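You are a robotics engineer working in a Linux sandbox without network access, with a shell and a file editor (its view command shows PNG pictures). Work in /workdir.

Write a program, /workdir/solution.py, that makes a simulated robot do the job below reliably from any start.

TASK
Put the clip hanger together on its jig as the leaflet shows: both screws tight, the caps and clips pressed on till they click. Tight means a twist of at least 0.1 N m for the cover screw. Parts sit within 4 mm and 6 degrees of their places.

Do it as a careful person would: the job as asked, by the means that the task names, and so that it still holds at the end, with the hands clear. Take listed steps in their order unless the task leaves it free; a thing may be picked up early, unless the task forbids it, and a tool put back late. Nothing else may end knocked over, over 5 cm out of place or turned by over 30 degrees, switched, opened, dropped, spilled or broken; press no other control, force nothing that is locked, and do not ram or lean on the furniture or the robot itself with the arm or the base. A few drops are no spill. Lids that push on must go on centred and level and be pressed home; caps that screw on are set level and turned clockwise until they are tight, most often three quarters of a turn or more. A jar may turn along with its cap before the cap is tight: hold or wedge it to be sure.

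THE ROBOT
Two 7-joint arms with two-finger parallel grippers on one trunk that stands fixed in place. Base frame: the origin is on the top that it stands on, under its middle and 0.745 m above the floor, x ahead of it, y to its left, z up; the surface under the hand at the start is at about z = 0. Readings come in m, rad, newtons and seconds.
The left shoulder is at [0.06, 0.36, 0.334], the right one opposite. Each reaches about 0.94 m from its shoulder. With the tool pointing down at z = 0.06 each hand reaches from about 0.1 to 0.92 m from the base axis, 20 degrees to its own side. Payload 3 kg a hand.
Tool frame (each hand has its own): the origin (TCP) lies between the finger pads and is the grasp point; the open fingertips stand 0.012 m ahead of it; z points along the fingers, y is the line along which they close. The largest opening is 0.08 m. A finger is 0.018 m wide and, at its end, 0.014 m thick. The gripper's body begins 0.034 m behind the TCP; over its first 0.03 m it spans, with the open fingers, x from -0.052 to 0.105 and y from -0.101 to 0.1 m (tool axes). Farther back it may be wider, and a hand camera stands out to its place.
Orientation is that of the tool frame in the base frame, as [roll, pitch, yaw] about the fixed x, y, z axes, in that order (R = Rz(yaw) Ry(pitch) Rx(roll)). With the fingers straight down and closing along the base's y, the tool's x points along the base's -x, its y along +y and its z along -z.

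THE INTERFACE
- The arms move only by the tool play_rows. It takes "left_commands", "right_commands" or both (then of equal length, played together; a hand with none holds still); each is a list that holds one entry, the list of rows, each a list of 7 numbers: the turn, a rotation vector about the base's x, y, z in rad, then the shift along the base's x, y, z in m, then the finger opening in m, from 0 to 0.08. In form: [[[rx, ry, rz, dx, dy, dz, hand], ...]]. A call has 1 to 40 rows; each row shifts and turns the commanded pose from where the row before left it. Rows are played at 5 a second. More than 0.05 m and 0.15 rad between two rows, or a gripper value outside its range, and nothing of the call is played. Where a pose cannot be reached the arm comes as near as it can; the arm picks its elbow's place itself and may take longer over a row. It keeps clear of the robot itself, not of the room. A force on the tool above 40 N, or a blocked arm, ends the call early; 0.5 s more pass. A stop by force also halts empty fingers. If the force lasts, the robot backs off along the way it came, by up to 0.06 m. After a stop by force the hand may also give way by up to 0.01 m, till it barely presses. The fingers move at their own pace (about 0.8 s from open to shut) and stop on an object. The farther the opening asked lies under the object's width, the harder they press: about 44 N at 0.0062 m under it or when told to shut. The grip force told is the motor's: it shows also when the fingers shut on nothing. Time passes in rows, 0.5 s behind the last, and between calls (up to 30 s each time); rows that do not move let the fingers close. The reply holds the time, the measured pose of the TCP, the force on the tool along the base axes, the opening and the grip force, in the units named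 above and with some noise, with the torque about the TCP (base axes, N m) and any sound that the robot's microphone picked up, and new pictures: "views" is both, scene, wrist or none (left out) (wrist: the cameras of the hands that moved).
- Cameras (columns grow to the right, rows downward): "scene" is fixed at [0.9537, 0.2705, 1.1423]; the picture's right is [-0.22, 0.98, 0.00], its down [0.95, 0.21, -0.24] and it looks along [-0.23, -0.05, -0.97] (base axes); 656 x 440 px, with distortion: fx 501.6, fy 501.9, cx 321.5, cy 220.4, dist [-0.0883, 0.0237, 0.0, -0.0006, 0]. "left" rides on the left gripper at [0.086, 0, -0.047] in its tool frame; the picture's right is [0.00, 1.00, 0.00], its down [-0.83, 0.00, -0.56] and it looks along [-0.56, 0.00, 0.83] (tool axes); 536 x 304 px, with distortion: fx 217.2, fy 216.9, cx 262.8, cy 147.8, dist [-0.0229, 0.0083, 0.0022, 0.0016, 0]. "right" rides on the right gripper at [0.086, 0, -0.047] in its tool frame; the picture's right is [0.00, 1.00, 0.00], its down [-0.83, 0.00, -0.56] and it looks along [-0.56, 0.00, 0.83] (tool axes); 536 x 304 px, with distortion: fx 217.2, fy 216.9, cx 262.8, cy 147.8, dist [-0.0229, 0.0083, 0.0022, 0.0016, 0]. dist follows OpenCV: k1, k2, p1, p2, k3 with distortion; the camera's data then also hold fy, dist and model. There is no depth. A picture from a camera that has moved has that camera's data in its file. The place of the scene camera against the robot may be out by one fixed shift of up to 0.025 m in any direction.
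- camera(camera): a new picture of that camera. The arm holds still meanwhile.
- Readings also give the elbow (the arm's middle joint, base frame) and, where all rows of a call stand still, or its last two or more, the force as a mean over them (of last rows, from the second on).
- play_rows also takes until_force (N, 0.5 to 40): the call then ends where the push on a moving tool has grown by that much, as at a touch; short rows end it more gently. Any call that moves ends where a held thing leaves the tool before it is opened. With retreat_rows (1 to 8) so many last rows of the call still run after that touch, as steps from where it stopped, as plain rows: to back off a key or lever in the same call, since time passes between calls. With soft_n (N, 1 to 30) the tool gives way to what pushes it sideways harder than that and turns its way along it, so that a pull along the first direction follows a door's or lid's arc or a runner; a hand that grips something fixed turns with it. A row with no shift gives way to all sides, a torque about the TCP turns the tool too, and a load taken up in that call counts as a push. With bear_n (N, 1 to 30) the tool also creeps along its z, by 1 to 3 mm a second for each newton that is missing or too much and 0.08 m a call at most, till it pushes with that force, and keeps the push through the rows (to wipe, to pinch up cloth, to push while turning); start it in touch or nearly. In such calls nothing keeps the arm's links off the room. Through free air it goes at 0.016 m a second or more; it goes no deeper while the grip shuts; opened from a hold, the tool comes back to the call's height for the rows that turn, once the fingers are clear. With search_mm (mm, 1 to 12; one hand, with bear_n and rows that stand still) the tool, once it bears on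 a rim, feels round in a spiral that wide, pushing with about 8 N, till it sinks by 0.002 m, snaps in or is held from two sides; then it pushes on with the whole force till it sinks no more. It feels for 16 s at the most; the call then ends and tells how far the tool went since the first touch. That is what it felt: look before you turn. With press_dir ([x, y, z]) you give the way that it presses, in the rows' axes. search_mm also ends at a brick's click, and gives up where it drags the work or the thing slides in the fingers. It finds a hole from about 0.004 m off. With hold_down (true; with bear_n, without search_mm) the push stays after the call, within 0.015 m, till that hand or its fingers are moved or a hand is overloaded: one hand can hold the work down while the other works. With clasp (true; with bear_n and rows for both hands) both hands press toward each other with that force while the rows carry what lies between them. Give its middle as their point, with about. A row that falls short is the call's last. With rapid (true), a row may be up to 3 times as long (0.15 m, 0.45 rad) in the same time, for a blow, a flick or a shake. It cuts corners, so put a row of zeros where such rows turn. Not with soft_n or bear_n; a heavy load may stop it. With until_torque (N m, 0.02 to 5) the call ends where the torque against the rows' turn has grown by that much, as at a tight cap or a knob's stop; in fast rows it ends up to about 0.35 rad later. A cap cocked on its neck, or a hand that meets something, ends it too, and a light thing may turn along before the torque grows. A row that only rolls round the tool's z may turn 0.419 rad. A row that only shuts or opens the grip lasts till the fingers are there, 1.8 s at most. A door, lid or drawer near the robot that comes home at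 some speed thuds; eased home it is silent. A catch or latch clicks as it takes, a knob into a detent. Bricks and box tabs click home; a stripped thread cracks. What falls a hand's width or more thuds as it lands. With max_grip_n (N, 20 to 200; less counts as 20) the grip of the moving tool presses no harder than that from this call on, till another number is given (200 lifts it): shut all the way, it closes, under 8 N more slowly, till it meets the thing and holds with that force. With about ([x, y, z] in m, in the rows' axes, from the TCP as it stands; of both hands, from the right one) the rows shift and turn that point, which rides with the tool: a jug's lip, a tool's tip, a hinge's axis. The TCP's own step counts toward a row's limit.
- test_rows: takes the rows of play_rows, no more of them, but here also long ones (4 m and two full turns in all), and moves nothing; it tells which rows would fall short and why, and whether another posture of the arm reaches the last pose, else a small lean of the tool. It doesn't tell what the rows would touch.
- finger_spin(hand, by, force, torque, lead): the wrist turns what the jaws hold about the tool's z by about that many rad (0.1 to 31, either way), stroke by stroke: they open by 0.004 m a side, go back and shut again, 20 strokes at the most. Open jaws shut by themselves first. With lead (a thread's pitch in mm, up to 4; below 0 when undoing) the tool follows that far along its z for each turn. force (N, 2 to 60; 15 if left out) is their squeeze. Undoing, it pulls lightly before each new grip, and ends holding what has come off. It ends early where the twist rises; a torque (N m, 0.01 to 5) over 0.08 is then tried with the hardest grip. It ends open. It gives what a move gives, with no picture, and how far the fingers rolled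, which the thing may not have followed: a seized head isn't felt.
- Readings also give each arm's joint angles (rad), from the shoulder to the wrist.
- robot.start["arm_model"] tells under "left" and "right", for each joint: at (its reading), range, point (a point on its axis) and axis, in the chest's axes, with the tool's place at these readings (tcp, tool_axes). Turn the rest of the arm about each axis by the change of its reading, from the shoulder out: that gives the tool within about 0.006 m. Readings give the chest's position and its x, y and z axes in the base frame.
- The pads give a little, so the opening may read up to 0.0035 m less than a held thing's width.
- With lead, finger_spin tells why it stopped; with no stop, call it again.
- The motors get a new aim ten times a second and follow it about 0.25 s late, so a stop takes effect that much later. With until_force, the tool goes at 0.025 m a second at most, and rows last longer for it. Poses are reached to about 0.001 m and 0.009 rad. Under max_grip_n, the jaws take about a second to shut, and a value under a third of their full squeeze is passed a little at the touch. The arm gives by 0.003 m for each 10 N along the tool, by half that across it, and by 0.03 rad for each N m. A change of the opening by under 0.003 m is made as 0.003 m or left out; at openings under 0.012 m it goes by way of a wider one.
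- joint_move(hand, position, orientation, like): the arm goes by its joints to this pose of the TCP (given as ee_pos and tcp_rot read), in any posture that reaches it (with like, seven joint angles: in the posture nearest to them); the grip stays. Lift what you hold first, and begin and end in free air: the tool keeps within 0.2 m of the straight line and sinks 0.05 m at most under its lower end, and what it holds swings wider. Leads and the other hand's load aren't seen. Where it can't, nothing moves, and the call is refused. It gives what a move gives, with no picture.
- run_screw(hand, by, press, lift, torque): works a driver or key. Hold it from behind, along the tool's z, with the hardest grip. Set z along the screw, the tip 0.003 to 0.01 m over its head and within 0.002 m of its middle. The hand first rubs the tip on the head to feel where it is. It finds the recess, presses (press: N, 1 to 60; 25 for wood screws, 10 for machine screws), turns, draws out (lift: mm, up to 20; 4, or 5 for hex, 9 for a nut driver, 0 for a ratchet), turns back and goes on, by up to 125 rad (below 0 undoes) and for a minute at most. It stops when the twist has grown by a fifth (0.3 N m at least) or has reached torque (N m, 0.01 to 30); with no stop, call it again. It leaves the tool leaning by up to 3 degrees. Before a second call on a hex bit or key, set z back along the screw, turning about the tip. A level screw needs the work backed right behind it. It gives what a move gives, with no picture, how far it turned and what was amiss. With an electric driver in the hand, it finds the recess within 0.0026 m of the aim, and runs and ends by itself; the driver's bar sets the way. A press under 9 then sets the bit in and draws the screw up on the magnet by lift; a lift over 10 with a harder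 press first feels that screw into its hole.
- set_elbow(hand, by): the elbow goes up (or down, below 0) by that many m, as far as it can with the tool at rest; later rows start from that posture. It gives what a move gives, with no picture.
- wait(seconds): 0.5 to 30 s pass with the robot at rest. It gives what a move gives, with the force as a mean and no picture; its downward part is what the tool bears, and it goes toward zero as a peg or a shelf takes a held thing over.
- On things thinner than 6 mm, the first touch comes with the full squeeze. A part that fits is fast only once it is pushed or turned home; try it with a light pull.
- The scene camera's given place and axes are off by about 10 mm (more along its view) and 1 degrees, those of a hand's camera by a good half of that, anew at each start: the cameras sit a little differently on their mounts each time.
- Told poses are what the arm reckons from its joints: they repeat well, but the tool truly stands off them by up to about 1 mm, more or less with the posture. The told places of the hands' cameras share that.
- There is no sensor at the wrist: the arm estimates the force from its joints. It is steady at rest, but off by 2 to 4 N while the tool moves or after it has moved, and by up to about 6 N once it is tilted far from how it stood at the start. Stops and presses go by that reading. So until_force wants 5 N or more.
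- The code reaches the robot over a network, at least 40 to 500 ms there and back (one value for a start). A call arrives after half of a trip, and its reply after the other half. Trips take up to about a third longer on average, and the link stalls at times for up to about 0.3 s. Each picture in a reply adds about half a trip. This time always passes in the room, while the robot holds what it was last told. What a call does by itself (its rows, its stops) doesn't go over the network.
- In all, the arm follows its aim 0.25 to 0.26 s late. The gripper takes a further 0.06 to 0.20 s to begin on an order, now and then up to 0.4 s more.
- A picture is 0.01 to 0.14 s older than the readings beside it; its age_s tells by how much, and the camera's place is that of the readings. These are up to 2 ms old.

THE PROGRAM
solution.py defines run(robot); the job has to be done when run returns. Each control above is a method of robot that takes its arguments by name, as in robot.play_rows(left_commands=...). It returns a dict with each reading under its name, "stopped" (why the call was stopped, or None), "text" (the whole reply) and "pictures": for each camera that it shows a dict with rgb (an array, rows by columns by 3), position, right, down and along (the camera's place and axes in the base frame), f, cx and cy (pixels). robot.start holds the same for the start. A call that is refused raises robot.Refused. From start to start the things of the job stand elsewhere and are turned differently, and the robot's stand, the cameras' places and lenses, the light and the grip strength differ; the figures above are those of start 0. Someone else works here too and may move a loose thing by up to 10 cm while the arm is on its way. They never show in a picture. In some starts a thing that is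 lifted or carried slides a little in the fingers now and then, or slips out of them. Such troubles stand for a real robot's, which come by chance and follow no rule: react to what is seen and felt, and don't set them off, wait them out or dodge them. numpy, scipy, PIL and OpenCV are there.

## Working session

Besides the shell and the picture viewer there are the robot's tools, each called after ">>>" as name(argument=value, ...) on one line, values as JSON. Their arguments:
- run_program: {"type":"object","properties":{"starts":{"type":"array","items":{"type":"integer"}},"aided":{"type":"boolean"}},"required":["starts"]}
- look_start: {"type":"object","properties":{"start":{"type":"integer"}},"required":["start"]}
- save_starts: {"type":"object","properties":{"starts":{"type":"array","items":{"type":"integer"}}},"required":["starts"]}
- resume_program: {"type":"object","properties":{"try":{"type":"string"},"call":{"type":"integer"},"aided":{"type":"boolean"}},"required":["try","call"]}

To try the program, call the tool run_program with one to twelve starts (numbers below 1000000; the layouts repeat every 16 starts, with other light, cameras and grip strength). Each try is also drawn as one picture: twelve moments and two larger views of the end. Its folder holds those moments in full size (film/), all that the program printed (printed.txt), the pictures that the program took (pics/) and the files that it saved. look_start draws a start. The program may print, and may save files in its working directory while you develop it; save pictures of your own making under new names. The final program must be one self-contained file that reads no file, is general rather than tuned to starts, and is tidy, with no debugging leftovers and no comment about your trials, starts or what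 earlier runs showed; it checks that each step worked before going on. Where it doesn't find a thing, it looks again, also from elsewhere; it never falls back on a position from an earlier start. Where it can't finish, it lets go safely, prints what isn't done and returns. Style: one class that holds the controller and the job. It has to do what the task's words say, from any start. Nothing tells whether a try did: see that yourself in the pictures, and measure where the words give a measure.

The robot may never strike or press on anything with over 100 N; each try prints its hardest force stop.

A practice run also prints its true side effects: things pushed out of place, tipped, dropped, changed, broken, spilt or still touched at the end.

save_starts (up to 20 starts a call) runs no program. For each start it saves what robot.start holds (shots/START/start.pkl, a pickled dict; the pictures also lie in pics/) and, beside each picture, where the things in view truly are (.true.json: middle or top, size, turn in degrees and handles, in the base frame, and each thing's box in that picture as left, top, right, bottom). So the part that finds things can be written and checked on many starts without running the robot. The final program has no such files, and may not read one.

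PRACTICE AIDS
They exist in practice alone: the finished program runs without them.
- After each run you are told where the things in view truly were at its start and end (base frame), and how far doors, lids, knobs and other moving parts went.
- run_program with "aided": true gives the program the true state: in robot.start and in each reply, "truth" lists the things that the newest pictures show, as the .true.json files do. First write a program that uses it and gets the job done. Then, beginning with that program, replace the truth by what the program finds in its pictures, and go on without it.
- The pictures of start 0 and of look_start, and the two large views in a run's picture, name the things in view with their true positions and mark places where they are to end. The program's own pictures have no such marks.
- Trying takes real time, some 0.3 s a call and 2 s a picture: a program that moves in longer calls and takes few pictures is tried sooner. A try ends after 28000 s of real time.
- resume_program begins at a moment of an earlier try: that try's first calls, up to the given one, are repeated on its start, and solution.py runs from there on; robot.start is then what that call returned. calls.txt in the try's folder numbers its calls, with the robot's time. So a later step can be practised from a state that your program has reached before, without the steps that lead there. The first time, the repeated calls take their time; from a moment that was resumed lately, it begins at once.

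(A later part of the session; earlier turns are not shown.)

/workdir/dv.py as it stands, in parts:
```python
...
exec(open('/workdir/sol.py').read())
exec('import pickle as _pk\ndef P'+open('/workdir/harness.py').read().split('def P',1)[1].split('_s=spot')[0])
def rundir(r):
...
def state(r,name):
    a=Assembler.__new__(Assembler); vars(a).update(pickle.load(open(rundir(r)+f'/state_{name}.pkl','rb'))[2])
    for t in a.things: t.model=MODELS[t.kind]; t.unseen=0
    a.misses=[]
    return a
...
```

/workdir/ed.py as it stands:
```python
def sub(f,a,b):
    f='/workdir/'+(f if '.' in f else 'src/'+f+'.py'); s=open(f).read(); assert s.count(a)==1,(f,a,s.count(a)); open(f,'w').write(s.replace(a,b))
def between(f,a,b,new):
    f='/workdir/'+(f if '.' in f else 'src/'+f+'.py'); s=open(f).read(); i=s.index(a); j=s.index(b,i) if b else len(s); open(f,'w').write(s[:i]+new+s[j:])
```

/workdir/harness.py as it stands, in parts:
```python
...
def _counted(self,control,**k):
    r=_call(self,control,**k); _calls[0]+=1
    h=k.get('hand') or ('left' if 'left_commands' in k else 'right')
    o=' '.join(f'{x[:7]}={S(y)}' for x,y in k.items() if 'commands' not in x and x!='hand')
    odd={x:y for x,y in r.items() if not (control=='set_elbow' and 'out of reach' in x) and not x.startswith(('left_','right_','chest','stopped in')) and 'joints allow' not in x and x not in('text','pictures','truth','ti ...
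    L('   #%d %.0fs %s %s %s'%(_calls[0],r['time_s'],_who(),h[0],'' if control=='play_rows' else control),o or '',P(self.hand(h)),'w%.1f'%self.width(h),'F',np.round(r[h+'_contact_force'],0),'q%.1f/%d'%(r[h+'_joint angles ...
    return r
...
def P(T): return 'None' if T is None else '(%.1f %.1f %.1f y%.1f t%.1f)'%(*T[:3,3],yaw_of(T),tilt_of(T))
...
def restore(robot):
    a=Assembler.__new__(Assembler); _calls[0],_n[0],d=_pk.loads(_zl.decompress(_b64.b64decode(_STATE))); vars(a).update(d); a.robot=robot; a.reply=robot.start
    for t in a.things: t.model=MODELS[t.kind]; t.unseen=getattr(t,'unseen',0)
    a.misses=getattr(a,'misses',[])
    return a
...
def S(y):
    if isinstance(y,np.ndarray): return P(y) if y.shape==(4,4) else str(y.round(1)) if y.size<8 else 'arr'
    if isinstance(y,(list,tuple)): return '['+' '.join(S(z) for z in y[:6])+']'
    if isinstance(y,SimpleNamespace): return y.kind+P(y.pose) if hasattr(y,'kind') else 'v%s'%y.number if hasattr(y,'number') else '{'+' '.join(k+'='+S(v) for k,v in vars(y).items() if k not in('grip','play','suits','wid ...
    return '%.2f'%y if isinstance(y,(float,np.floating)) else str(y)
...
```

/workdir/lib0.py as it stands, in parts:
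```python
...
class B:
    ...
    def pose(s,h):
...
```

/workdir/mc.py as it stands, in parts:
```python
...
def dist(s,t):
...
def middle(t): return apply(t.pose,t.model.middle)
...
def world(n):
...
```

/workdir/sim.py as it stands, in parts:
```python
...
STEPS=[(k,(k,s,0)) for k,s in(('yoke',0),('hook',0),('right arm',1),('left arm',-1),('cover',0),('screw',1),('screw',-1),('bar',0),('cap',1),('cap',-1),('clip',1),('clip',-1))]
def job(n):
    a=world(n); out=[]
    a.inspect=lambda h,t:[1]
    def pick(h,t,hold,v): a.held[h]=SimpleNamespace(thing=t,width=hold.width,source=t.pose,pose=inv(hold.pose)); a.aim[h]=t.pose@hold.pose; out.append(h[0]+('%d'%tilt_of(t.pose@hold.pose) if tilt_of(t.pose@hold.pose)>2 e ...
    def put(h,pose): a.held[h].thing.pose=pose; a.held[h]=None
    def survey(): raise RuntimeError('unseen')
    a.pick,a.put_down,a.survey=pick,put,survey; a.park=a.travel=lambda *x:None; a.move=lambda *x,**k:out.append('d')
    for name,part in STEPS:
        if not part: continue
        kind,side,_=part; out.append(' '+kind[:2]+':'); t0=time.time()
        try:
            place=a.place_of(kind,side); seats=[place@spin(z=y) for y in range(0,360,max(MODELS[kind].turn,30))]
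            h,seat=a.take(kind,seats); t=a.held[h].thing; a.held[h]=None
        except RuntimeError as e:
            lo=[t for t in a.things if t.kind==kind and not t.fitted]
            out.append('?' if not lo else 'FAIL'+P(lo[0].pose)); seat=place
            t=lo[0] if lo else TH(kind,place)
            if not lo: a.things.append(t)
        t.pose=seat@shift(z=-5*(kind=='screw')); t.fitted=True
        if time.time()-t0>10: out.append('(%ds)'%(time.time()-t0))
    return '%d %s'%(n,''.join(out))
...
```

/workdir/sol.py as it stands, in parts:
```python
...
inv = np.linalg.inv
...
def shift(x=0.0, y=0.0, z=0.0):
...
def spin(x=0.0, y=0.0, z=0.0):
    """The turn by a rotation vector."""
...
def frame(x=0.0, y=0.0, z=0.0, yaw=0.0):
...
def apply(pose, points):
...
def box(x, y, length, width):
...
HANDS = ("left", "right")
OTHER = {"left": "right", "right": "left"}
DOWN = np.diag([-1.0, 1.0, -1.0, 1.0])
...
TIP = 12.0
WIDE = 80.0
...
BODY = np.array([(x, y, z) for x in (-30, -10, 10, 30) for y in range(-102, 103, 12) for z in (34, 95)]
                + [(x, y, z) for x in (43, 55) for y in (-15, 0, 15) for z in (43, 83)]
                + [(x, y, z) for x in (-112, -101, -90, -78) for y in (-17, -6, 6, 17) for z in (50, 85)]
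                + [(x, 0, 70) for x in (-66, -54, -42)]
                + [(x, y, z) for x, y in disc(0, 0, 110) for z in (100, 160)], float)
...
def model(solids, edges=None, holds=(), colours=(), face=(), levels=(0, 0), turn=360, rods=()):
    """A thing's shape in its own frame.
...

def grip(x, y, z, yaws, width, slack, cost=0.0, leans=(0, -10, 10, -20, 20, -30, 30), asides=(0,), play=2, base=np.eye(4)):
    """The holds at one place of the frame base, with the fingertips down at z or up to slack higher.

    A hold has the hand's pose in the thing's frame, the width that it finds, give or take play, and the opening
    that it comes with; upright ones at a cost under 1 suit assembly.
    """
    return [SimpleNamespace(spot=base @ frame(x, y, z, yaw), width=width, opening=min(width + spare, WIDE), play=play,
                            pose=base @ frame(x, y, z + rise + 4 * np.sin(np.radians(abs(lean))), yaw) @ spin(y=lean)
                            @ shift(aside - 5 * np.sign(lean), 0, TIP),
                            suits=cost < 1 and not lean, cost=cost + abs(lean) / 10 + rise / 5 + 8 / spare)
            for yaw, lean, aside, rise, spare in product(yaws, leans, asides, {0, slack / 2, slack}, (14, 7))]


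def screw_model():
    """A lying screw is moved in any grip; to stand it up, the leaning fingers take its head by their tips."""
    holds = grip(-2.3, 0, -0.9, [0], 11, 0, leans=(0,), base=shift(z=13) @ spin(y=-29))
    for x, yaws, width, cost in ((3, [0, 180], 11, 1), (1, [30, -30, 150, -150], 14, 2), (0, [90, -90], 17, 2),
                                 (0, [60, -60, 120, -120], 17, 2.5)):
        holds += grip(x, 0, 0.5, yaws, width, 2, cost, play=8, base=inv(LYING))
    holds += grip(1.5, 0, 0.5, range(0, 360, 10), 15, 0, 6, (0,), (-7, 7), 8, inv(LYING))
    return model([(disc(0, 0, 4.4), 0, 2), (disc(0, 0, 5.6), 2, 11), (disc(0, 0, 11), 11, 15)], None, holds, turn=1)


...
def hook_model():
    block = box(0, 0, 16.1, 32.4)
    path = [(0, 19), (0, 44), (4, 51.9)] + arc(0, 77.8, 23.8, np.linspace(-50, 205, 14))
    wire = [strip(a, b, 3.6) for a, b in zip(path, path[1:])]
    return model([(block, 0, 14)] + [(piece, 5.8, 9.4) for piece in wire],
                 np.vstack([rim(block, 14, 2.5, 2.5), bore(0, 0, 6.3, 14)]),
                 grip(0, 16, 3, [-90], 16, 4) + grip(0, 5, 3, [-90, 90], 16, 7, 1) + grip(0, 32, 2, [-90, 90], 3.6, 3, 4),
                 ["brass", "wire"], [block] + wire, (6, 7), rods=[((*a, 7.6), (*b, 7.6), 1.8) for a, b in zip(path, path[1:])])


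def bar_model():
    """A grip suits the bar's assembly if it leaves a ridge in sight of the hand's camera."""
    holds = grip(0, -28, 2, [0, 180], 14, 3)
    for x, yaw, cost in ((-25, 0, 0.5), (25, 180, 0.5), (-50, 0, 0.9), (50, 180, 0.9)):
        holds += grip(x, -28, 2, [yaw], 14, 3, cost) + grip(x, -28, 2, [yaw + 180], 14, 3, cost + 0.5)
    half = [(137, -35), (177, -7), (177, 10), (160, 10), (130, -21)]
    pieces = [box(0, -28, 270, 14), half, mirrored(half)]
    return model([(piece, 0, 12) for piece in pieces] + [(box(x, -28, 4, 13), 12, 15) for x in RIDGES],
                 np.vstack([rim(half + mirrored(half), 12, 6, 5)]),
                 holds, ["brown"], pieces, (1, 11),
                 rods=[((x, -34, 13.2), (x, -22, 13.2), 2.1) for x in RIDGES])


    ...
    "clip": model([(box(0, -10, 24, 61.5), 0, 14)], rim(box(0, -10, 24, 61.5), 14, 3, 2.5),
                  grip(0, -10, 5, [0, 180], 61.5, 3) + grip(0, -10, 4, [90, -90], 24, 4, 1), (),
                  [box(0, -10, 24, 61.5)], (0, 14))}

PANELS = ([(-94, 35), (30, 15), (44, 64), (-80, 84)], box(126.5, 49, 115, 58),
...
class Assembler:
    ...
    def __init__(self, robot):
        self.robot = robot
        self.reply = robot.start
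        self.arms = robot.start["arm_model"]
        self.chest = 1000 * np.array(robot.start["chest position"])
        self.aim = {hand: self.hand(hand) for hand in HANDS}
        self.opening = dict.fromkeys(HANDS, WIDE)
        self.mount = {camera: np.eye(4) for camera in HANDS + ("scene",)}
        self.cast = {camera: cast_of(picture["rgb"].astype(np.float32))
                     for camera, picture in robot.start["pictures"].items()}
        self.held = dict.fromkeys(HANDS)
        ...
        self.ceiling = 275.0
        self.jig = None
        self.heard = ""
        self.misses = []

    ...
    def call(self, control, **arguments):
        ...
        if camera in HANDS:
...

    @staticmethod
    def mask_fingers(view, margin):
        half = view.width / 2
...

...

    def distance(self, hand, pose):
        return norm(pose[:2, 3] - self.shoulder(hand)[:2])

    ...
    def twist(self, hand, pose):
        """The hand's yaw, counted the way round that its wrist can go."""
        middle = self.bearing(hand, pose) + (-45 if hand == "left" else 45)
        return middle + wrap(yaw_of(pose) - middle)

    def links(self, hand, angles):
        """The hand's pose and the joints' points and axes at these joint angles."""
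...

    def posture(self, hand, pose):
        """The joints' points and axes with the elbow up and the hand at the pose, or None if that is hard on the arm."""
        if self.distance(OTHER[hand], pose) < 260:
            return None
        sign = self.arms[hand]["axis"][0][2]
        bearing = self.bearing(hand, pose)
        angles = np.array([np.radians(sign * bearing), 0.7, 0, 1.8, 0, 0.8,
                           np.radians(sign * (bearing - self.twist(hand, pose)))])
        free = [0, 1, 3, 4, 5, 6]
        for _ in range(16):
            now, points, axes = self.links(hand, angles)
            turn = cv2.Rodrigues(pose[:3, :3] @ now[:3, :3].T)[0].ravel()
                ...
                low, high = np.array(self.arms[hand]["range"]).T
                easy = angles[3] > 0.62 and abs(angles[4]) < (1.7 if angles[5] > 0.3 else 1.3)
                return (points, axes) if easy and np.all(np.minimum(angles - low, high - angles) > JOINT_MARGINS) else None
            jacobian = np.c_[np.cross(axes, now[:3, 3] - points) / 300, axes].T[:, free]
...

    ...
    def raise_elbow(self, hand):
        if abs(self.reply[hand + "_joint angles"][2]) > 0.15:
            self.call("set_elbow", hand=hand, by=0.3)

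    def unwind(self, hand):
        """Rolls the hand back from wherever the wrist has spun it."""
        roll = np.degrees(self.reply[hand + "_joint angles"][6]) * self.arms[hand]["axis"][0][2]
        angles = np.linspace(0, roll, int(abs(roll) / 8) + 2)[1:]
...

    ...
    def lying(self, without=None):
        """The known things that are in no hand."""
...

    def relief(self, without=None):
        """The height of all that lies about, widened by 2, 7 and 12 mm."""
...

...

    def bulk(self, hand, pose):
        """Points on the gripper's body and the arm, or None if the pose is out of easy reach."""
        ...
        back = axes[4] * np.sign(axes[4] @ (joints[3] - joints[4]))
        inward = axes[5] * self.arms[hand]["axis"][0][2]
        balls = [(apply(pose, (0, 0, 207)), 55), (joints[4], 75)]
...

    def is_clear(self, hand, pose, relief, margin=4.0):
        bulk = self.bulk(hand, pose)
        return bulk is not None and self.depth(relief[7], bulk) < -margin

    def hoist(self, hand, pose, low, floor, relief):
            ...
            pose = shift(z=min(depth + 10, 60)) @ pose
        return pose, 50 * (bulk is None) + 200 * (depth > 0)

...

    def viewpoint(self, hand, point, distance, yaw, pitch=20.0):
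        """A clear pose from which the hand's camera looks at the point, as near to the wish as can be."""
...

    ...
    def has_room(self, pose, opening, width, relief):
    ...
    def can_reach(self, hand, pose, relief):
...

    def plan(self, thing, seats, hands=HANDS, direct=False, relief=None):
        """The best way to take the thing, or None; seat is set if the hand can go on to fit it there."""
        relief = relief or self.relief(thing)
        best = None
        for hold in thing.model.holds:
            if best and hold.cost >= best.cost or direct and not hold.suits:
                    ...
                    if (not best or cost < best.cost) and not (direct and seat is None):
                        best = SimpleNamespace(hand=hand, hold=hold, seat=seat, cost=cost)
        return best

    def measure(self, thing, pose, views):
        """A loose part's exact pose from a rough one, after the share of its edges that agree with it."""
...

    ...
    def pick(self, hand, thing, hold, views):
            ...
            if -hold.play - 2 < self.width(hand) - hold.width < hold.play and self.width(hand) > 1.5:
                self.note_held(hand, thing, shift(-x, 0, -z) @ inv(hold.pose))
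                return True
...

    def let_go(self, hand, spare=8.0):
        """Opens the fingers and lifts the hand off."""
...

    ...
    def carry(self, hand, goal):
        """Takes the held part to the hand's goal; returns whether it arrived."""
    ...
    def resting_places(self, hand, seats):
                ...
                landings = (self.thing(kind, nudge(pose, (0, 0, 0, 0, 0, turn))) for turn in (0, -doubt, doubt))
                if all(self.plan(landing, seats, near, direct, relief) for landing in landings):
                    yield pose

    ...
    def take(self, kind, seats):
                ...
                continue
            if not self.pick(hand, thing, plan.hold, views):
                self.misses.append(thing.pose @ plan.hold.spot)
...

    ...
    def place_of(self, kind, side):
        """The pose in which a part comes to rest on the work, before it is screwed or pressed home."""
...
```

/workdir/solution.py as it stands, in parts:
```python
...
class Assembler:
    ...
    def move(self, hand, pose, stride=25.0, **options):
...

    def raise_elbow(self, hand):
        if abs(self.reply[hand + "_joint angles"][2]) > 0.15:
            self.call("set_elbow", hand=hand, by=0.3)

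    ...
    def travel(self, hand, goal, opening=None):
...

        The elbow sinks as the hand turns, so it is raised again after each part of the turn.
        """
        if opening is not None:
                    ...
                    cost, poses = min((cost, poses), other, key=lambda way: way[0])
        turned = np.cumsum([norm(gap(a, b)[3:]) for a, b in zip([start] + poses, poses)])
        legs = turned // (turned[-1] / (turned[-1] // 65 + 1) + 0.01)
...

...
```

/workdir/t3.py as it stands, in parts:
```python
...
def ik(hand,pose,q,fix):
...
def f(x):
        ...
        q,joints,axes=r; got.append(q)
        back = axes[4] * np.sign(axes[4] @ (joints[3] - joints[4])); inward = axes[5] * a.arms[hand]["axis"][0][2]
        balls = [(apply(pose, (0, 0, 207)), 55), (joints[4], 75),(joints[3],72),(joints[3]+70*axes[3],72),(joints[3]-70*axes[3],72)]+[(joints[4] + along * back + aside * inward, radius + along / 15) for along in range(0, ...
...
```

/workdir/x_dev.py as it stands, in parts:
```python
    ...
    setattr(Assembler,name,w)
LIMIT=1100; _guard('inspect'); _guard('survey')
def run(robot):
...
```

```bash
cd /workdir && cat > e1.py <<'E'
from ed import *
between('f_plan','    def relief(','    @staticmethod\n    def height_at','''    def relief(self, without=None, caution=1):
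        """The height of all that lies about, widened by 2, 7 and 12 mm, or not at all if caution is 0."""
        heights = np.maximum(self.heights(self.lying(without)), self.ceiling)
        return {margin: cv2.dilate(heights, np.ones((2 * margin * caution + 1,) * 2)) for margin in (2, 7, 12)}

''')
sub('h_pick','''    def plan(self, thing, seats, hands=HANDS, direct=False, relief=None):
        """The best way to take the thing, or None; seat is set if the hand can go on to fit it there."""
        relief = relief or self.relief(thing)
        best = None
''','''    def best_hold(self, thing, seats, hands, relief, direct=False):
        """The best way to take the thing, or None; seat is set if the hand can go on to fit it there."""
        best = None
''')
sub('h_pick','''    def measure(self, thing''','''    def plan(self, thing, seats, hands=HANDS):
        """The best hold with room to spare, or else one that only just has room."""
        return (self.best_hold(thing, seats, hands, self.relief(thing))
                or self.best_hold(thing, seats, hands, self.relief(thing, 0)))

    def measure(self, thing''')
sub('h_pick','self.plan(landing, seats, near, direct, relief)','self.best_hold(landing, seats, near, relief, direct)')
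sub('b_models','''grip(0, 5, 3, [-90, 90], 16, 7, 1) + grip(0, 32, 2, [-90, 90], 3.6, 3, 4),''','''grip(0, 5, 3, [-90, 90], 16, 7, 1) + grip(0, 32, 2, [-90, 90], 3.6, 3, 4)
                 + grip(0, 0, 10, [0, 180], 32.4, 0, 5),''')
sub('b_models','''    half = [(137, -35)''','''    holds += [each for x in (-85, 85, -118, 118) for each in grip(x, -28, 2, [0, 180], 14, 3, abs(x) / 20)]
    half = [(137, -35)''')
E
python3 e1.py && python3 build.py && cat > mf.py <<'E'
# fast Monte Carlo: is there a hold for each part when its turn comes
import sys; A=sys.argv[1:]; sys.argv=['x']
exec(open('mc.py').read().split("if __name__=='__main__':\n    if len")[0])
def fast(n):
    a=world(n); out=[]
    for name,(kind,side,_) in STEPS:
        place=a.place_of(kind,side); lo=[t for t in a.things if t.kind==kind and not t.fitted]; got=None
        for c in (1,0):
            for t in lo:
                rel=a.relief(t,c)
                h=next((h for h in t.model.holds if a.has_room(t.pose@h.pose,h.opening,h.width,rel) and any(a.can_reach(k,t.pose@h.pose,rel) for k in HANDS if a.distance(k,t.pose@h.pose)<900)),None)
                if h: got=t; break
            if got: break
        t=got or (lo[0] if lo else TH(kind,place))
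        if not lo: a.things.append(t)
        elif not got or not c or h.cost>4:
            near=min((o for o in a.things if o.kind in('leaflet','screwdriver','base')),key=lambda o:dist(t,o))
            out.append((n,kind,'FAIL' if not got else 'tight' if not c else 'dear',middle(t)[:2].round().tolist(),near.kind,round(dist(t,near))))
        t.pose=place@shift(z=-5*(kind=='screw')); t.fitted=True
    return out
if __name__=='__main__':
    ns=range(int(A[0]),int(A[1])); C=Counter(); bad=0
    with mp.Pool(2) as p:
        for o in p.imap(fast,ns):
            bad+=any(x[2]=='FAIL' for x in o)
            for x in o:
                C[x[1],x[2]]+=1
                if x[2]=='FAIL': print(*x,flush=True)
    print(bad,'of',len(ns),dict(C))
E
time timeout 560 python3 mf.py 0 200
```

```text
21 cap FAIL [658.0, 581.0] screwdriver 16
58 clip FAIL [734.0, 617.0] screwdriver 21
108 clip FAIL [762.0, 630.0] screwdriver 46
3 of 200 {('hook', 'dear'): 12, ('cap', 'FAIL'): 1, ('left arm', 'dear'): 14, ('bar', 'dear'): 9, ('cap', 'tight'): 3, ('clip', 'FAIL'): 2, ('screw', 'dear'): 9, ('clip', 'tight'): 3, ('clip', 'dear'): 2}
real	6m24.578s
user	12m32.818s
sys	0m7.344s
```

```bash
cd /workdir; time NINE=1 timeout 560 python3 mf.py 0 40
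```

```text
0 screw FAIL [225.0, -221.0] leaflet 32
2 clip FAIL [216.0, 279.0] base 69
6 screw FAIL [225.0, -262.0] leaflet 66
7 hook FAIL [203.0, -280.0] base 28
8 clip FAIL [214.0, 236.0] leaflet 48
10 hook FAIL [213.0, -399.0] base 54
10 screw FAIL [234.0, -255.0] leaflet 51
11 screw FAIL [179.0, -416.0] base 45
11 cap FAIL [196.0, -299.0] base 61
14 cap FAIL [198.0, -217.0] leaflet 31
18 hook FAIL [195.0, -255.0] base 37
20 screw FAIL [196.0, -260.0] leaflet 68
21 screw FAIL [193.0, -207.0] leaflet 17
22 screw FAIL [176.0, -277.0] base 58
23 cap FAIL [196.0, -240.0] leaflet 47
26 hook FAIL [180.0, -472.0] base 56
26 cap FAIL [224.0, 278.0] leaflet 64
28 hook FAIL [181.0, -265.0] base 21
29 screw FAIL [222.0, -384.0] base 79
32 screw FAIL [167.0, -213.0] leaflet 24
37 hook FAIL [191.0, -389.0] base 24
18 of 40 {('screw', 'FAIL'): 9, ('cover', 'dear'): 2, ('screw', 'tight'): 1, ('hook', 'dear'): 3, ('clip', 'FAIL'): 2, ('hook', 'FAIL'): 6, ('yoke', 'dear'): 1, ('cap', 'FAIL'): 4, ('bar', 'dear'): 1, ('screw', 'dear'): 2, ('clip', 'dear'): 1, ('clip', 'tight'): 1}
real	1m27.164s
user	2m49.032s
sys	0m1.724s
```

```bash
cd /workdir && cat > t4.py <<'E'
exec(open('t3.py').read().split('def f(x)')[0])
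for q5 in (-2.6,-2.2):
  print('q5',q5)
  for z in (16,120,230):
    for r in (130,170,210,250,290):
        pose=frame(60+r,360,z,-36); o=ik('left',pose,[.8,.5,.7,2.9,q5,.3,1],4)
        print(z,r,o and (o[0].round(2).tolist(),(o[1][3]-(60,360,0)).round().tolist(),(o[1][4]-(60,360,0)).round().tolist()))
print(a.arms['right']['axis'][0],a.arms['left']['axis'][0],a.arms['right']['range'])
E
python3 t4.py
```

```text
q5 -2.6
16 130 ([-0.72, 0.3, 0.3, 3.0, -2.6, 0.17, 1.54], [142.0, 92.0, 613.0], [180.0, 72.0, 223.0])
16 170 ([-0.38, 0.31, 0.09, 2.88, -2.6, 0.06, 1.68], [165.0, 57.0, 610.0], [229.0, 65.0, 223.0])
16 210 ([-0.14, 0.35, -0.07, 2.76, -2.6, -0.04, 1.77], [182.0, 32.0, 604.0], [274.0, 60.0, 223.0])
16 250 ([0.01, 0.4, -0.18, 2.64, -2.6, -0.13, 1.83], [197.0, 12.0, 594.0], [318.0, 56.0, 223.0])
16 290 ([0.12, 0.46, -0.26, 2.51, -2.6, -0.22, 1.87], [212.0, -5.0, 582.0], [360.0, 53.0, 223.0])
120 130 None
120 170 ([1.99, 0.26, -2.22, 2.95, -2.6, -0.4, 1.76], [47.0, -56.0, 652.0], [234.0, 60.0, 327.0])
120 210 ([1.61, 0.22, -1.8, 2.82, -2.6, -0.43, 1.82], [78.0, -55.0, 647.0], [277.0, 56.0, 327.0])
120 250 ([-1.91, -0.24, 1.75, 2.69, -2.6, -0.47, 1.86], [106.0, -56.0, 638.0], [320.0, 53.0, 327.0])
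120 290 ([-2.19, -0.29, 2.04, 2.56, -2.6, -0.51, 1.9], [133.0, -59.0, 627.0], [362.0, 51.0, 327.0])
230 130 None
230 170 None
230 210 None
230 250 None
230 290 None
q5 -2.2
16 130 None
16 170 ([-1.16, 0.35, 0.61, 3.0, -2.2, 0.25, 1.01], [112.0, 140.0, 607.0], [176.0, 88.0, 223.0])
16 210 None
16 250 ([-0.03, 0.37, -0.23, 2.72, -2.2, -0.1, 1.32], [188.0, 25.0, 600.0], [283.0, 82.0, 223.0])
16 290 None
120 130 None
120 170 None
120 210 None
120 250 None
120 290 None
230 130 None
230 170 None
230 210 None
230 250 None
230 290 None
[0.0, 0.0, 1.0] [0.0, 0.0, -1.0] [[-2.86234, 2.86234], [-1.72788, 1.72788], [-2.86234, 2.86234], [0.10472, 3.03687], [-2.86234, 2.86234], [-0.57596, 3.12414], [-3.64774, 2.07694]]
```

```bash
cd /workdir && cat > t4.py <<'E'
exec(open('t3.py').read().split('def f(x)')[0])
for r in (330,360):
  o=ik('left',frame(60+r,360,120,-45),[0,.3,0,2.6,0,.4,-.8],2); print(r,o and o[0].round(2).tolist())
for r in (230,260,290):
  for z in (90,110):
    o=ik('left',frame(60+r,360,z,-80),[0,.35,.1,2.8,-2.7,.1,1],4); print(r,z,o and o[0].round(2).tolist())
for q in np.linspace((0,0,0,2.75,0,.4,-.8),(0,.2,0,2.7,-2.7,-.3,1),7):
    T,p,_=a.links('left',q); T2=a.links('right',q)[0]; print(P(shift(-60,-360)@T),p[4].round()-(60,360,0),P(shift(-60,360)@T2))
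E
python3 t4.py
```

```text
330 [-0.0, -0.16, 0.0, 2.95, 0.0, 0.35, -0.79]
360 [-0.0, -0.08, 0.0, 2.85, 0.0, 0.37, -0.79]
230 90 [0.77, 0.18, -0.91, 2.73, -2.7, -0.33, 1.19]
230 110 [-1.95, -0.17, 1.81, 2.74, -2.7, -0.4, 1.19]
260 90 [0.62, 0.23, -0.75, 2.64, -2.7, -0.37, 1.22]
260 110 [0.92, 0.21, -1.05, 2.64, -2.7, -0.43, 1.22]
290 90 [0.54, 0.28, -0.66, 2.54, -2.7, -0.41, 1.24]
290 110 [0.74, 0.26, -0.86, 2.54, -2.7, -0.47, 1.24]
(391.6 -0.2 119.0 y-45.9 t0.5) [305.   0. 327.] (391.6 -0.1 119.0 y45.8 t0.5)
(410.1 -11.8 118.4 y-53.2 t9.4) [308.   0. 318.] (410.1 11.5 118.4 y53.1 t9.4)
(413.7 -41.3 114.6 y-61.8 t15.5) [310.   0. 310.] (413.8 41.0 114.6 y61.7 t15.5)
(393.5 -75.9 105.7 y-71.2 t17.7) [312.   0. 301.] (393.5 75.6 105.8 y71.2 t17.7)
(348.8 -99.1 93.5 y-80.8 t16.3) [313.   0. 292.] (348.8 98.9 93.5 y80.8 t16.3)
(288.6 -96.9 81.9 y-89.9 t11.9) [315.   0. 283.] (288.6 96.7 82.0 y89.9 t11.9)
(229.2 -62.3 76.2 y-98.3 t7.5) [316.   0. 274.] (229.2 62.1 76.2 y98.3 t7.5)
```

```bash
cd /workdir && cat > e1.py <<'E'
from ed import *
between('b_models','def grip(','def screw_model','''def grip(x, y, z, yaws, width, slack, cost=0.0, leans=(0, -10, 10, -20, 20, -30, 30), asides=(0,), play=2,
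         base=np.eye(4), skews=(0,)):
    """The holds at one place of the frame base, with the fingertips down at z or up to slack higher.

    A hold has the hand's pose in the thing's frame, the opening that it comes with, the width that it finds, give or
    take play, and the thing's pose in the hand then: skewed fingers turn it. Upright holds that cost under 1 suit
    assembly.
    """
    holds = []
    for yaw, lean, aside, rise, spare, skew in product(yaws, leans, asides, {0, slack / 2, slack}, (14, 7), skews):
        spot = base @ frame(x, y, z, yaw)
        hand = shift(z=rise + 4 * np.sin(np.radians(abs(lean)))) @ spin(y=lean) @ shift(aside - 5 * np.sign(lean), 0, TIP)
        holds.append(SimpleNamespace(
            spot=spot @ spin(z=skew), pose=spot @ spin(z=skew) @ hand, grasp=inv(spot @ hand), width=width, play=play,
            opening=min(width + spare + 0.65 * abs(skew), WIDE), suits=cost < 1 and not lean,
            cost=cost + abs(lean) / 10 + rise / 5 + 8 / spare + abs(skew) / 15))
    return holds


''')
sub('b_models','''grip(0, -10, 4, [90, -90], 24, 4, 1), (),
                  [box(0, -10, 24, 61.5)], (0, 14))}''','''grip(0, -10, 4, [90, -90], 24, 4, 1)
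                  + grip(0, -10, 4, [90, -90], 24, 0, 4, skews=(-45, -35, -20, 20, 35, 45)),
                  (), [box(0, -10, 24, 61.5)], (0, 14))}''')
sub('b_models','''PARKS = ''','''SWING = np.linspace((0, -0.08, 0, 2.8, 0, 0.35, -0.8), (0, 0.13, 0, 2.65, -2.7, -0.38, 1.0), 9)
PARKS = ''')
sub('h_pick','shift(-x, 0, -z) @ inv(hold.pose)','shift(-x, 0, -z) @ hold.grasp')
sub('e_robot','''        self.heard = ""
''','''        self.flipped = False
        self.heard = ""
''')
sub('e_robot','''    def distance(self, hand, pose):''','''    def side(self, hand):
        """The way round that the arm's first joint turns: the arms are mirror images."""
        return self.arms[hand]["axis"][0][2]

    def distance(self, hand, pose):''')
sub('e_robot','''self.bearing(hand, pose) + (-45 if hand == "left" else 45)''','''self.bearing(hand, pose) + self.side(hand) * (185 if self.flipped else 45)''')
between('e_robot','    def posture(','        for _ in range(16):','''    def posture(self, hand, pose):
        """The joint angles with the elbow up and the hand at the pose, or None if that is hard on the arm."""
        if self.distance(OTHER[hand], pose) < 260:
            return None
        bearing = self.bearing(hand, pose)
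        first, last = np.radians((bearing, bearing - self.twist(hand, pose))) * self.side(hand)
        if self.flipped:
            angles, free = np.array([first, 0.35, 0.1, 2.8, -2.7, 0.1, last + 2.45]), [0, 1, 2, 3, 5, 6]
        else:
            angles, free = np.array([first, 0.7, 0, 1.8, 0, 0.8, last]), [0, 1, 3, 4, 5, 6]
''')
sub('e_robot','''                easy = angles[3] > 0.62 and abs(angles[4]) < (1.7 if angles[5] > 0.3 else 1.3)
                return (points, axes) if easy''','''                easy = angles[3] > 0.62 and (self.flipped or abs(angles[4]) < (1.7 if angles[5] > 0.3 else 1.3))
                return angles if easy''')
sub('e_robot','''        if abs(self.reply[hand + "_joint angles"][2]) > 0.15:''','''        if abs(self.reply[hand + "_joint angles"][2]) > 0.15 and not self.flipped:''')
sub('e_robot','''[6]) * self.arms[hand]["axis"][0][2]''','''[6]) * self.side(hand)''')
between('f_plan','    def bulk(','        back = axes[4]','''    def bulk(self, hand, angles):
        """Points on the gripper's body and the arm at these joint angles."""
        pose, joints, axes = self.links(hand, angles)
''')
sub('f_plan','''axes[5] * self.arms[hand]["axis"][0][2]''','''axes[5] * self.side(hand)''')
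sub('f_plan','''        bulk = self.bulk(hand, pose)
        return bulk is not None and self.depth(relief[7], bulk) < -margin''','''        angles = self.posture(hand, pose)
        return angles is not None and self.depth(relief[7], self.bulk(hand, angles)) < -margin''')
sub('f_plan','''            bulk = self.bulk(hand, pose)
            depth = self.depth(relief[12], apply(pose, BODY) if bulk is None else bulk)''','''            angles = self.posture(hand, pose)
            depth = self.depth(relief[12], apply(pose, BODY) if angles is None else self.bulk(hand, angles))''')
sub('f_plan','50 * (bulk is None)','50 * (angles is None)')
sub('f_plan','''    def viewpoint(''','''    def flip_wrist(self, hand):
        """Swings the wrist over, where there is room, so that the hand can get close to its own shoulder; or back."""
        heights = self.relief()[12]

        def danger(swing):
            return max(-70, *(self.depth(heights, self.bulk(hand, angles)) for angles in swing))

        swing = min((SWING + (turn, 0, 0, 0, 0, 0, 0) for turn in (0, -0.2, 0.2, -0.4, 0.4, -0.7, -1, -1.3)), key=danger)
        start, end = swing[[-1, 0] if self.flipped else [0, -1]]
        self.carry(hand, self.links(hand, start)[0])
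        tool = self.links(hand, end)[0] @ DOWN
        self.call("joint_move", hand=hand, position=(tool[:3, 3] / 1000).tolist(), like=end.tolist(),
                  orientation=Rotation.from_matrix(tool[:3, :3]).as_euler("xyz").tolist())
        self.aim[hand], self.flipped = self.hand(hand), not self.flipped

    def viewpoint(''')
between('h_pick','    def plan(self','    def measure(self','''    def plan(self, thing, seats, hands=HANDS):
        """The best hold with room to spare, else one that only just has room, else one with the wrist flipped."""
        for flipped, caution in product((False, True), (1, 0)):
            self.flipped = flipped
            plan = self.best_hold(thing, seats, hands, self.relief(thing, caution))
            self.flipped = False
            if plan:
                return plan
        return None

''')
sub('h_pick','seat=seat, cost=cost)','seat=seat, cost=cost, flipped=self.flipped)')
sub('h_pick','''            if not self.pick(hand, thing, plan.hold, views):''','''            if not (self.pick_flipped if plan.flipped else self.pick)(hand, thing, plan.hold, views):''')
sub('h_pick','''    def let_go(''','''    def pick_flipped(self, hand, thing, hold, views):
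        self.flip_wrist(hand)
        try:
            return self.pick(hand, thing, hold, views)
        finally:
            while self.flipped:
                with suppress(InterruptedError):
                    self.flip_wrist(hand)

    def let_go(''')
sub('harness.py',"    a.misses=getattr(a,'misses',[])","    a.misses=getattr(a,'misses',[]); a.flipped=False")
sub('harness.py',"not in('grip',","not in('grasp','grip',")
sub('dv.py',"    a.misses=[]","    a.misses=[]; a.flipped=False")
sub('sim.py',"    a.pick,a.put_down","    a.pick_flipped=lambda *x:out.append('F') or pick(*x)\n    a.pick,a.put_down")
sub('sim.py',"pose=inv(hold.pose)","pose=hold.grasp")
sub('mf.py',"for c in (1,0):","for a.flipped,c in product((False,True),(1,0)):")
sub('mf.py',"'tight' if not c else 'dear'","'flip' if a.flipped else 'tight' if not c else 'dear'")
sub('mf.py',"elif not got or not c or","elif not got or a.flipped or not c or")
E
python3 e1.py && python3 build.py && grep -n "bulk(\|posture(" src/* | cut -c1-140; cat > t1.py <<'E'
exec(open('dv.py').read())
a=state('48_249','clip1')
c=[t for t in a.things if t.kind=='clip' and not t.fitted][0]
t0=time.time(); p=a.plan(c,[a.place_of('clip',-1)]); print(time.time()-t0)
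if p:
  print(p.hand,p.flipped,p.cost,P(c.pose@p.hold.pose),p.hold.opening); a.flipped=True
  for z in (0,45,70): print(a.posture(p.hand,shift(z=z)@c.pose@p.hold.pose))
for q in SWING[[0,4,-1]]: print(P(a.links('left',q)[0]))
E
python3 t1.py
```

```text
src/e_robot.py:119:    def posture(self, hand, pose):
src/f_plan.py:42:    def bulk(self, hand, angles):
src/f_plan.py:56:        angles = self.posture(hand, pose)
src/f_plan.py:57:        return angles is not None and self.depth(relief[7], self.bulk(hand, angles)) < -margin
src/f_plan.py:63:            angles = self.posture(hand, pose)
src/f_plan.py:64:            depth = self.depth(relief[12], apply(pose, BODY) if angles is None else self.bulk(hand, angles))
src/f_plan.py:116:            return max(-70, *(self.depth(heights, self.bulk(hand, angles)) for angles in swing))
src/h_pick.py:13:        return self.is_clear(hand, pose, relief) and self.posture(hand, shift(z=30) @ pose) is not None
0.22900772094726562
left True 12.092100417666952 (167.1 206.2 17.4 y-80.0 t10.0) 60.75
[-0.19874081  0.38333629  0.66989911  2.92841331 -2.7         0.2128678
  1.73135699]
[-0.52228086  0.1546241   1.08271603  2.96530546 -2.7         0.01383267
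  1.85120819]
[-1.51101196  0.09539549  2.10645559  2.97669265 -2.7        -0.10249982
  1.90099485]
(452.0 359.8 138.9 y-45.9 t4.1)
(470.1 270.9 142.1 y-71.8 t22.6)
(318.2 292.1 106.8 y-99.1 t9.2)
```

```bash
cd /workdir && cat > e1.py <<'E'
from ed import *
sub('f_plan','''        self.carry(hand, self.links(hand, start)[0])
''','''        if not self.carry(hand, self.links(hand, start)[0]):
            raise RuntimeError("there is no room to flip the wrist")
''')
sub('harness.py',"""'q%.1f/%d'%(r[h+'_joint angles'][2],1000*r[h+'_elbow'][2]),""","""str(np.round(r[h+'_joint angles'],2)) if self.flipped or control=='joint_move' else 'q%.1f/%d'%(r[h+'_joint angles'][2],1000*r[h+'_elbow'][2]),""")
E
python3 e1.py && python3 build.py x_dev.py -r 48_249 clip1
```

```text
resume 048_start249 call 712
```

>>> resume_program(try="048_start249", call=712, aided=true)

```text
start 249: the program ran to its end; ended at 1996 s after 177 calls; force stops 0; side effects: none; picture: runs/059_start249/film.png
truly, at the start (base frame, m): pinned yoke middle [0.461, -0.384, 0.02], turned 164.0 degrees; brass hook middle [0.294, -0.452, 0.01], turned -35.0 degrees; left hanger arm middle [0.437, -0.232, 0.017], turned 153.0 degrees; right hanger arm middle [0.475, 0.269, 0.017], turned 11.0 degrees; yoke cover middle [0.312, -0.34, 0.021], turned 164.0 degrees; cranked trouser bar middle [0.413, 0.386, 0.008], turned 179.0 degrees; cover screw middle [0.567, -0.337, 0.004], turned -158.0 degrees; domed cap middle [0.54, 0.103, 0.008], turned 58.0 degrees; trouser clip middle [0.47, 0.557, 0.007], turned 165.0 degrees; domed cap middle [0.279, 0.542, 0.008], turned 73.0 degrees; trouser clip middle [0.167, 0.211, 0.007], turned -133.0 degrees; fittings board middle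 [0.38, -0.401, 0.009], turned 74.0 degrees; leaflet middle [0.194, -0.058, 0.133], turned 90.0 degrees
truly, at the end (base frame, m): pinned yoke middle [0.415, 0.02, 0.024], turned 90.0 degrees; brass hook middle [0.37, 0.02, 0.023], turned 90.0 degrees; left hanger arm middle [0.443, -0.077, 0.033], turned 90.0 degrees; right hanger arm middle [0.443, 0.116, 0.033], turned 90.0 degrees; yoke cover middle [0.415, 0.019, 0.032], turned -90.0 degrees; cranked trouser bar middle [0.486, 0.019, 0.038], turned 90.0 degrees; cover screw middle [0.415, 0.044, 0.031], turned -148.0 degrees; domed cap middle [0.474, 0.186, 0.05], turned 29.0 degrees; trouser clip middle [0.512, 0.104, 0.039], turned 90.0 degrees; domed cap middle [0.474, -0.147, 0.05], turned -18.0 degrees; trouser clip middle [0.167, 0.211, 0.007], turned -133.0 degrees; fittings board middle [0.38, -0.401, 0.009], turned 74.0 degrees; stubby screwdriver middle [0.209, 0.469, 0.052], turned -61.0 degrees; screwdriver stand middle [0.208, 0.471, 0.019], turned 123.0 degrees
Stopped: the clip could not be taken. Not done: left clip, checking the caps.
[] 889 calls 343s real
```

```bash
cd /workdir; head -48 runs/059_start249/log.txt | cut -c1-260
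```

```text
STEP clip2
   #713 1566s travel l   (402.8 116.6 112.2 y-55.5 t26.3) w79.9 F [-1.  1.  1.] q0.2/623  
   #714 1567s raiseelbow l set_elbow by=0.30 (402.8 116.6 112.2 y-55.4 t26.3) w79.9 F [-1.  1.  1.] q0.2/623  
   #715 1569s travel l   (321.2 172.6 94.8 y-110.4 t33.0) w79.9 F [-2.  1.  1.] q0.2/640  
   #716 1570s raiseelbow l set_elbow by=0.30 (321.5 172.6 94.8 y-110.2 t33.1) w79.9 F [-2.  1.  1.] q0.2/640  
   #717 1572s travel l   (239.5 228.8 74.6 y-165.2 t40.1) w79.9 F [-2.  1.  2.] q0.2/645  
   #718 1574s raiseelbow l set_elbow by=0.30 (239.6 228.7 74.5 y-165.2 t40.1) w79.9 F [-2.  1.  2.] q0.2/646  
   #719 1575s inspect l  views=wrist (239.6 228.7 74.5 y-165.2 t40.1) w79.9 F [-2.  1.  2.] q0.2/646  
  spot clip 0.74 (156.5 216.7 0.0 y50.0 t0.0)
  spot clip 0.74 (156.5 216.7 0.0 y50.0 t0.0)
seek [v102] clip [166.6 209.    7. ] 60 clip(159.6 216.1 0.0 y45.0 t0.0) True -> (156.5 216.7 0.0 y50.0 t0.0) 
  fit refine [50] 1.00 [ 0.47 -0.96 -0.01  0.19  0.04 -3.55]
  fit refine [50] 1.00 [ 0.1  -0.11  0.    0.    0.    0.33]
measure clip(159.6 216.1 0.0 y45.0 t0.0) (156.5 216.7 0.0 y50.0 t0.0) [v102] -> [1.00 (157.7 216.4 0.0 y46.8 t0.0)] err [-2.  -1.4  0. ] yaw 179.8 tilt 0
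  fit refine [50] 1.00 [ 0.02  1.05  0.33  0.04 -0.07  1.59]
  fit refine [50] 1.00 [-1.08  0.56  0.    0.    0.    0.19]
measure clip(159.6 216.1 0.0 y45.0 t0.0) (159.6 216.1 0.0 y45.0 t0.0) [v102] -> [1.00 (157.7 216.4 0.0 y46.8 t0.0)] err [-2.  -1.4  0. ] yaw 179.8 tilt 0
inspect left clip(172.2 202.8 0.0 y-133.2 t0.0) -> [v102] 
   #720 1576s raiseelbow l set_elbow by=0.30 (239.6 228.7 74.5 y-165.2 t40.1) w79.9 F [-2.  1.  2.] q0.2/646  
   #721 1579s travel l   (340.0 290.6 107.8 y-108.4 t18.9) w79.9 F [-3.  1.  1.] q0.2/657  
   #722 1580s raiseelbow l set_elbow by=0.30 (339.6 290.5 107.6 y-108.6 t18.9) w79.9 F [-3.  1.  1.] q0.2/657  
   #723 1583s travel l   (450.1 359.0 137.6 y-46.4 t4.2) w79.9 F [-1.  0.  1.] q0.2/656  
   #724 1584s raiseelbow l set_elbow by=0.30 (449.9 359.0 137.6 y-46.4 t4.2) w79.9 F [-1.  0.  1.] q0.2/656  
   #725 1588s flipwrist l joint_move positio=[0.32 0.29 0.11] like=[0.00 0.13 0.00 2.65 -2.70 -0.38] orienta=[3.10 0.15 1.41] (317.7 292.3 106.7 y-99.2 t9.1) w79.9 F [ 1. -0.  1.] [ 0.11  0.13 -0.12  2.66 -2.66 -0.38  0.95]  
   #726 1593s travel l   (220.6 237.2 83.8 y-91.8 t9.5) w67.0 F [-0.  2.  1.] [ 0.08  0.01  0.    3.02 -2.08 -0.19  0.56]  {'left hand out of reach, approached as far as the arm can': 'row 7 (row 7: joint 4 at its end (1 is at the shoulder); short by 0.02 m an
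   #727 1594s pick l  views=wrist (220.7 237.1 84.6 y-91.8 t9.6) w67.0 F [-0.  2.  1.] [ 0.08  0.01  0.    3.02 -2.08 -0.19  0.56]  
  fit isunmoved [50] 1.00 [-0.63  1.3  -0.84 -0.04  2.05 -0.02]
  fit refine [50, 50] 0.94 [-1.79  1.    0.26 -0.35  1.58 -0.37]
  fit refine [50, 50] 0.81 [ 1.22  0.07  0.   -0.    0.    0.26]
measure clip(172.2 202.8 0.0 y-133.2 t0.0) (172.2 202.8 0.0 y-133.2 t0.0) [v102 v103] -> [0.94 (174.2 203.4 0.3 y-133.6 t1.6)] err [-0.1 -0.9  0.3] yaw -0.6 tilt 0
   #728 1595s pick l   (220.0 236.4 84.8 y-91.8 t9.6) w67.0 F [0. 2. 1.] [ 0.08  0.01  0.    3.02 -2.07 -0.19  0.56]  {'left hand out of reach, approached as far as the arm can': 'row 1 (row 1: joint 4 at its end (1 is at the shoulder); short by 0.023 m and 0.
   #729 1597s pick l  until_f=8 (216.7 234.3 80.6 y-92.0 t9.1) w67.0 F [-2.  2.  1.] [ 0.01  0.01  0.07  3.05 -1.96 -0.17  0.45]  {'left hand out of reach, approached as far as the arm can': "row 5 (row 5: the arm would meet the robot's body; short by 0.004 m 
   #730 1598s ease l   (216.8 234.4 80.6 y-92.0 t9.1) w67.0 F [-2.  2.  1.] [ 0.01  0.01  0.07  3.05 -1.96 -0.17  0.45]  
   #731 1598s pick l   (216.3 233.4 80.6 y-92.0 t9.0) w67.0 F [-1.  2.  1.] [ 0.01  0.01  0.07  3.05 -1.96 -0.17  0.45]  {'left hand out of reach, approached as far as the arm can': 'row 1 (row 1: joint 4 at its end (1 is at the shoulder); short by 0.021 m and
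pick left clip(174.2 203.4 0.3 y-133.6 t1.6) {spot=(0.0 -10.0 4.0 y45.0 t0.0) pose=(2.0 -8.0 17.4 y45.0 t10.0) opening=67.25 cost=8.57} [v102] -> False 
   #732 1600s travel l   (318.3 292.6 106.6 y-99.1 t9.0) w67.0 F [-2. -1.  1.] [ 0.08  0.13 -0.08  2.65 -2.68 -0.38  0.98]  
   #733 1605s flipwrist l joint_move positio=[0.45 0.36 0.14] like=[0.00 -0.08 0.00 2.80 0.00 0.35] orienta=[3.09 0.05 2.34] (451.9 360.2 139.0 y-45.8 t4.2) w67.0 F [ 1. -0. -0.] [ 0.09 -0.08 -0.09  2.8  -0.02  0.35 -0.78]  
   #734 1609s travel l   (351.9 298.4 112.0 y-102.0 t16.8) w79.9 F [-0.  1.  1.] q-0.1/657  
   #735 1612s travel l   (242.0 231.6 75.6 y-163.9 t39.9) w79.9 F [-2.  2.  3.] q-0.1/646  
   #736 1613s inspect l  views=wrist (242.1 231.7 75.7 y-163.8 t39.8) w79.9 F [-2.  2.  3.] q-0.1/646  
  spot clip 0.72 (158.0 217.8 0.3 y50.0 t0.0)
  spot clip 0.73 (158.0 216.5 0.0 y50.0 t0.0)
seek [v104] clip [166.9 210.1   7.3] 60 clip(174.2 203.4 0.3 y-133.6 t1.6) True -> (158.0 216.5 0.0 y50.0 t0.0) 
  fit refine [50] 1.00 [ 0.31 -0.17  0.11  0.1  -0.   -3.2 ]
  fit refine [50] 1.00 [-0.31  0.13  0.    0.    0.    0.09]
measure clip(174.2 203.4 0.3 y-133.6 t1.6) (158.0 216.5 0.0 y50.0 t0.0) [v104] -> [1.00 (158.0 216.5 0.0 y46.9 t0.0)] err [-1.7 -1.3  0. ] yaw 179.9 tilt 0
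  fit refine [50] 1.00 [ 0.29 -0.21  0.11  0.33 -1.47  0.4 ]
  fit refine [50] 1.00 [ 1.19 -0.62  0.   -0.   -0.    0.07]
```

```bash
cd /workdir && cat > e1.py <<'E'
from ed import *
between('f_plan','        tool = self.links(hand, end)[0] @ DOWN','    def viewpoint(','''        self.move_joints(hand, end)
        self.flipped = not self.flipped

''')
sub('e_robot','''    def raise_elbow(self, hand):
        if abs(self.reply[hand + "_joint angles"][2]) > 0.15 and not self.flipped:''','''    def move_joints(self, hand, angles):
        tool = self.links(hand, angles)[0] @ DOWN
        self.call("joint_move", hand=hand, position=(tool[:3, 3] / 1000).tolist(), like=angles.tolist(),
                  orientation=Rotation.from_matrix(tool[:3, :3]).as_euler("xyz").tolist())
        self.aim[hand] = self.hand(hand)

    def raise_elbow(self, hand):
        if abs(self.reply[hand + "_joint angles"][2]) > 0.15 and not self.flipped:''')
sub('f_plan','''        turned = np.cumsum(''','''        if self.flipped:
            for angles in (self.posture(hand, pose) for pose in poses):
                if angles is not None:
                    self.move_joints(hand, angles)
            return self.move(hand, goal)
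        turned = np.cumsum(''')
sub('f_plan','''        The elbow sinks as the hand turns, so it is raised again after each part of the turn.
''','''        The elbow sinks as the hand turns, so it is raised again after each part of the turn. A flipped wrist
        would drift back in rows, so it goes by the joints.
''')
sub('harness.py',"for x,y in k.items() if 'commands' not in x and x!='hand')","for x,y in k.items() if 'commands' not in x and x not in('hand','position','orientation'))")
E
python3 e1.py && python3 build.py x_dev.py -r 48_249 clip1; sed -i 's/^LIMIT=1100/LIMIT=1200/' x_dev.py; sed -i 's/^LIMIT=1100/LIMIT=790/' solution.py; grep -n "^LIMIT" solution.py
```

```text
resume 048_start249 call 712
1920:LIMIT=790; _guard('inspect'); _guard('survey')
```

>>> resume_program(try="048_start249", call=712, aided=true)

```text
start 249: the program ran to its end; ended at 1613 s after 28 calls; force stops 0; side effects: none; picture: runs/060_start249/film.png
truly, at the start (base frame, m): pinned yoke middle [0.461, -0.384, 0.02], turned 164.0 degrees; brass hook middle [0.294, -0.452, 0.01], turned -35.0 degrees; left hanger arm middle [0.437, -0.232, 0.017], turned 153.0 degrees; right hanger arm middle [0.475, 0.269, 0.017], turned 11.0 degrees; yoke cover middle [0.312, -0.34, 0.021], turned 164.0 degrees; cranked trouser bar middle [0.413, 0.386, 0.008], turned 179.0 degrees; cover screw middle [0.567, -0.337, 0.004], turned -158.0 degrees; domed cap middle [0.54, 0.103, 0.008], turned 58.0 degrees; trouser clip middle [0.47, 0.557, 0.007], turned 165.0 degrees; domed cap middle [0.279, 0.542, 0.008], turned 73.0 degrees; trouser clip middle [0.167, 0.211, 0.007], turned -133.0 degrees; fittings board middle [0.38, -0.401, 0.009], turned 74.0 degrees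; leaflet middle [0.194, -0.058, 0.133], turned 90.0 degrees
truly, at the end (base frame, m): pinned yoke middle [0.415, 0.02, 0.024], turned 90.0 degrees; brass hook middle [0.37, 0.02, 0.023], turned 90.0 degrees; left hanger arm middle [0.443, -0.077, 0.033], turned 90.0 degrees; right hanger arm middle [0.443, 0.116, 0.033], turned 90.0 degrees; yoke cover middle [0.415, 0.019, 0.032], turned -90.0 degrees; cranked trouser bar middle [0.486, 0.019, 0.038], turned 90.0 degrees; domed cap middle [0.474, 0.186, 0.05], turned 29.0 degrees; trouser clip middle [0.512, 0.104, 0.039], turned 90.0 degrees; domed cap middle [0.474, -0.147, 0.05], turned -18.0 degrees; trouser clip middle [0.167, 0.211, 0.007], turned -133.0 degrees; fittings board middle [0.38, -0.401, 0.009], turned 74.0 degrees; stubby screwdriver middle [0.209, 0.469, 0.052], turned -61.0 degrees; screwdriver stand middle [0.208, 0.471, 0.019], turned 123.0 degrees
Stopped: it found no way there; nothing moved. Not done: left clip, checking the caps.
[] 739 calls 31s real
```

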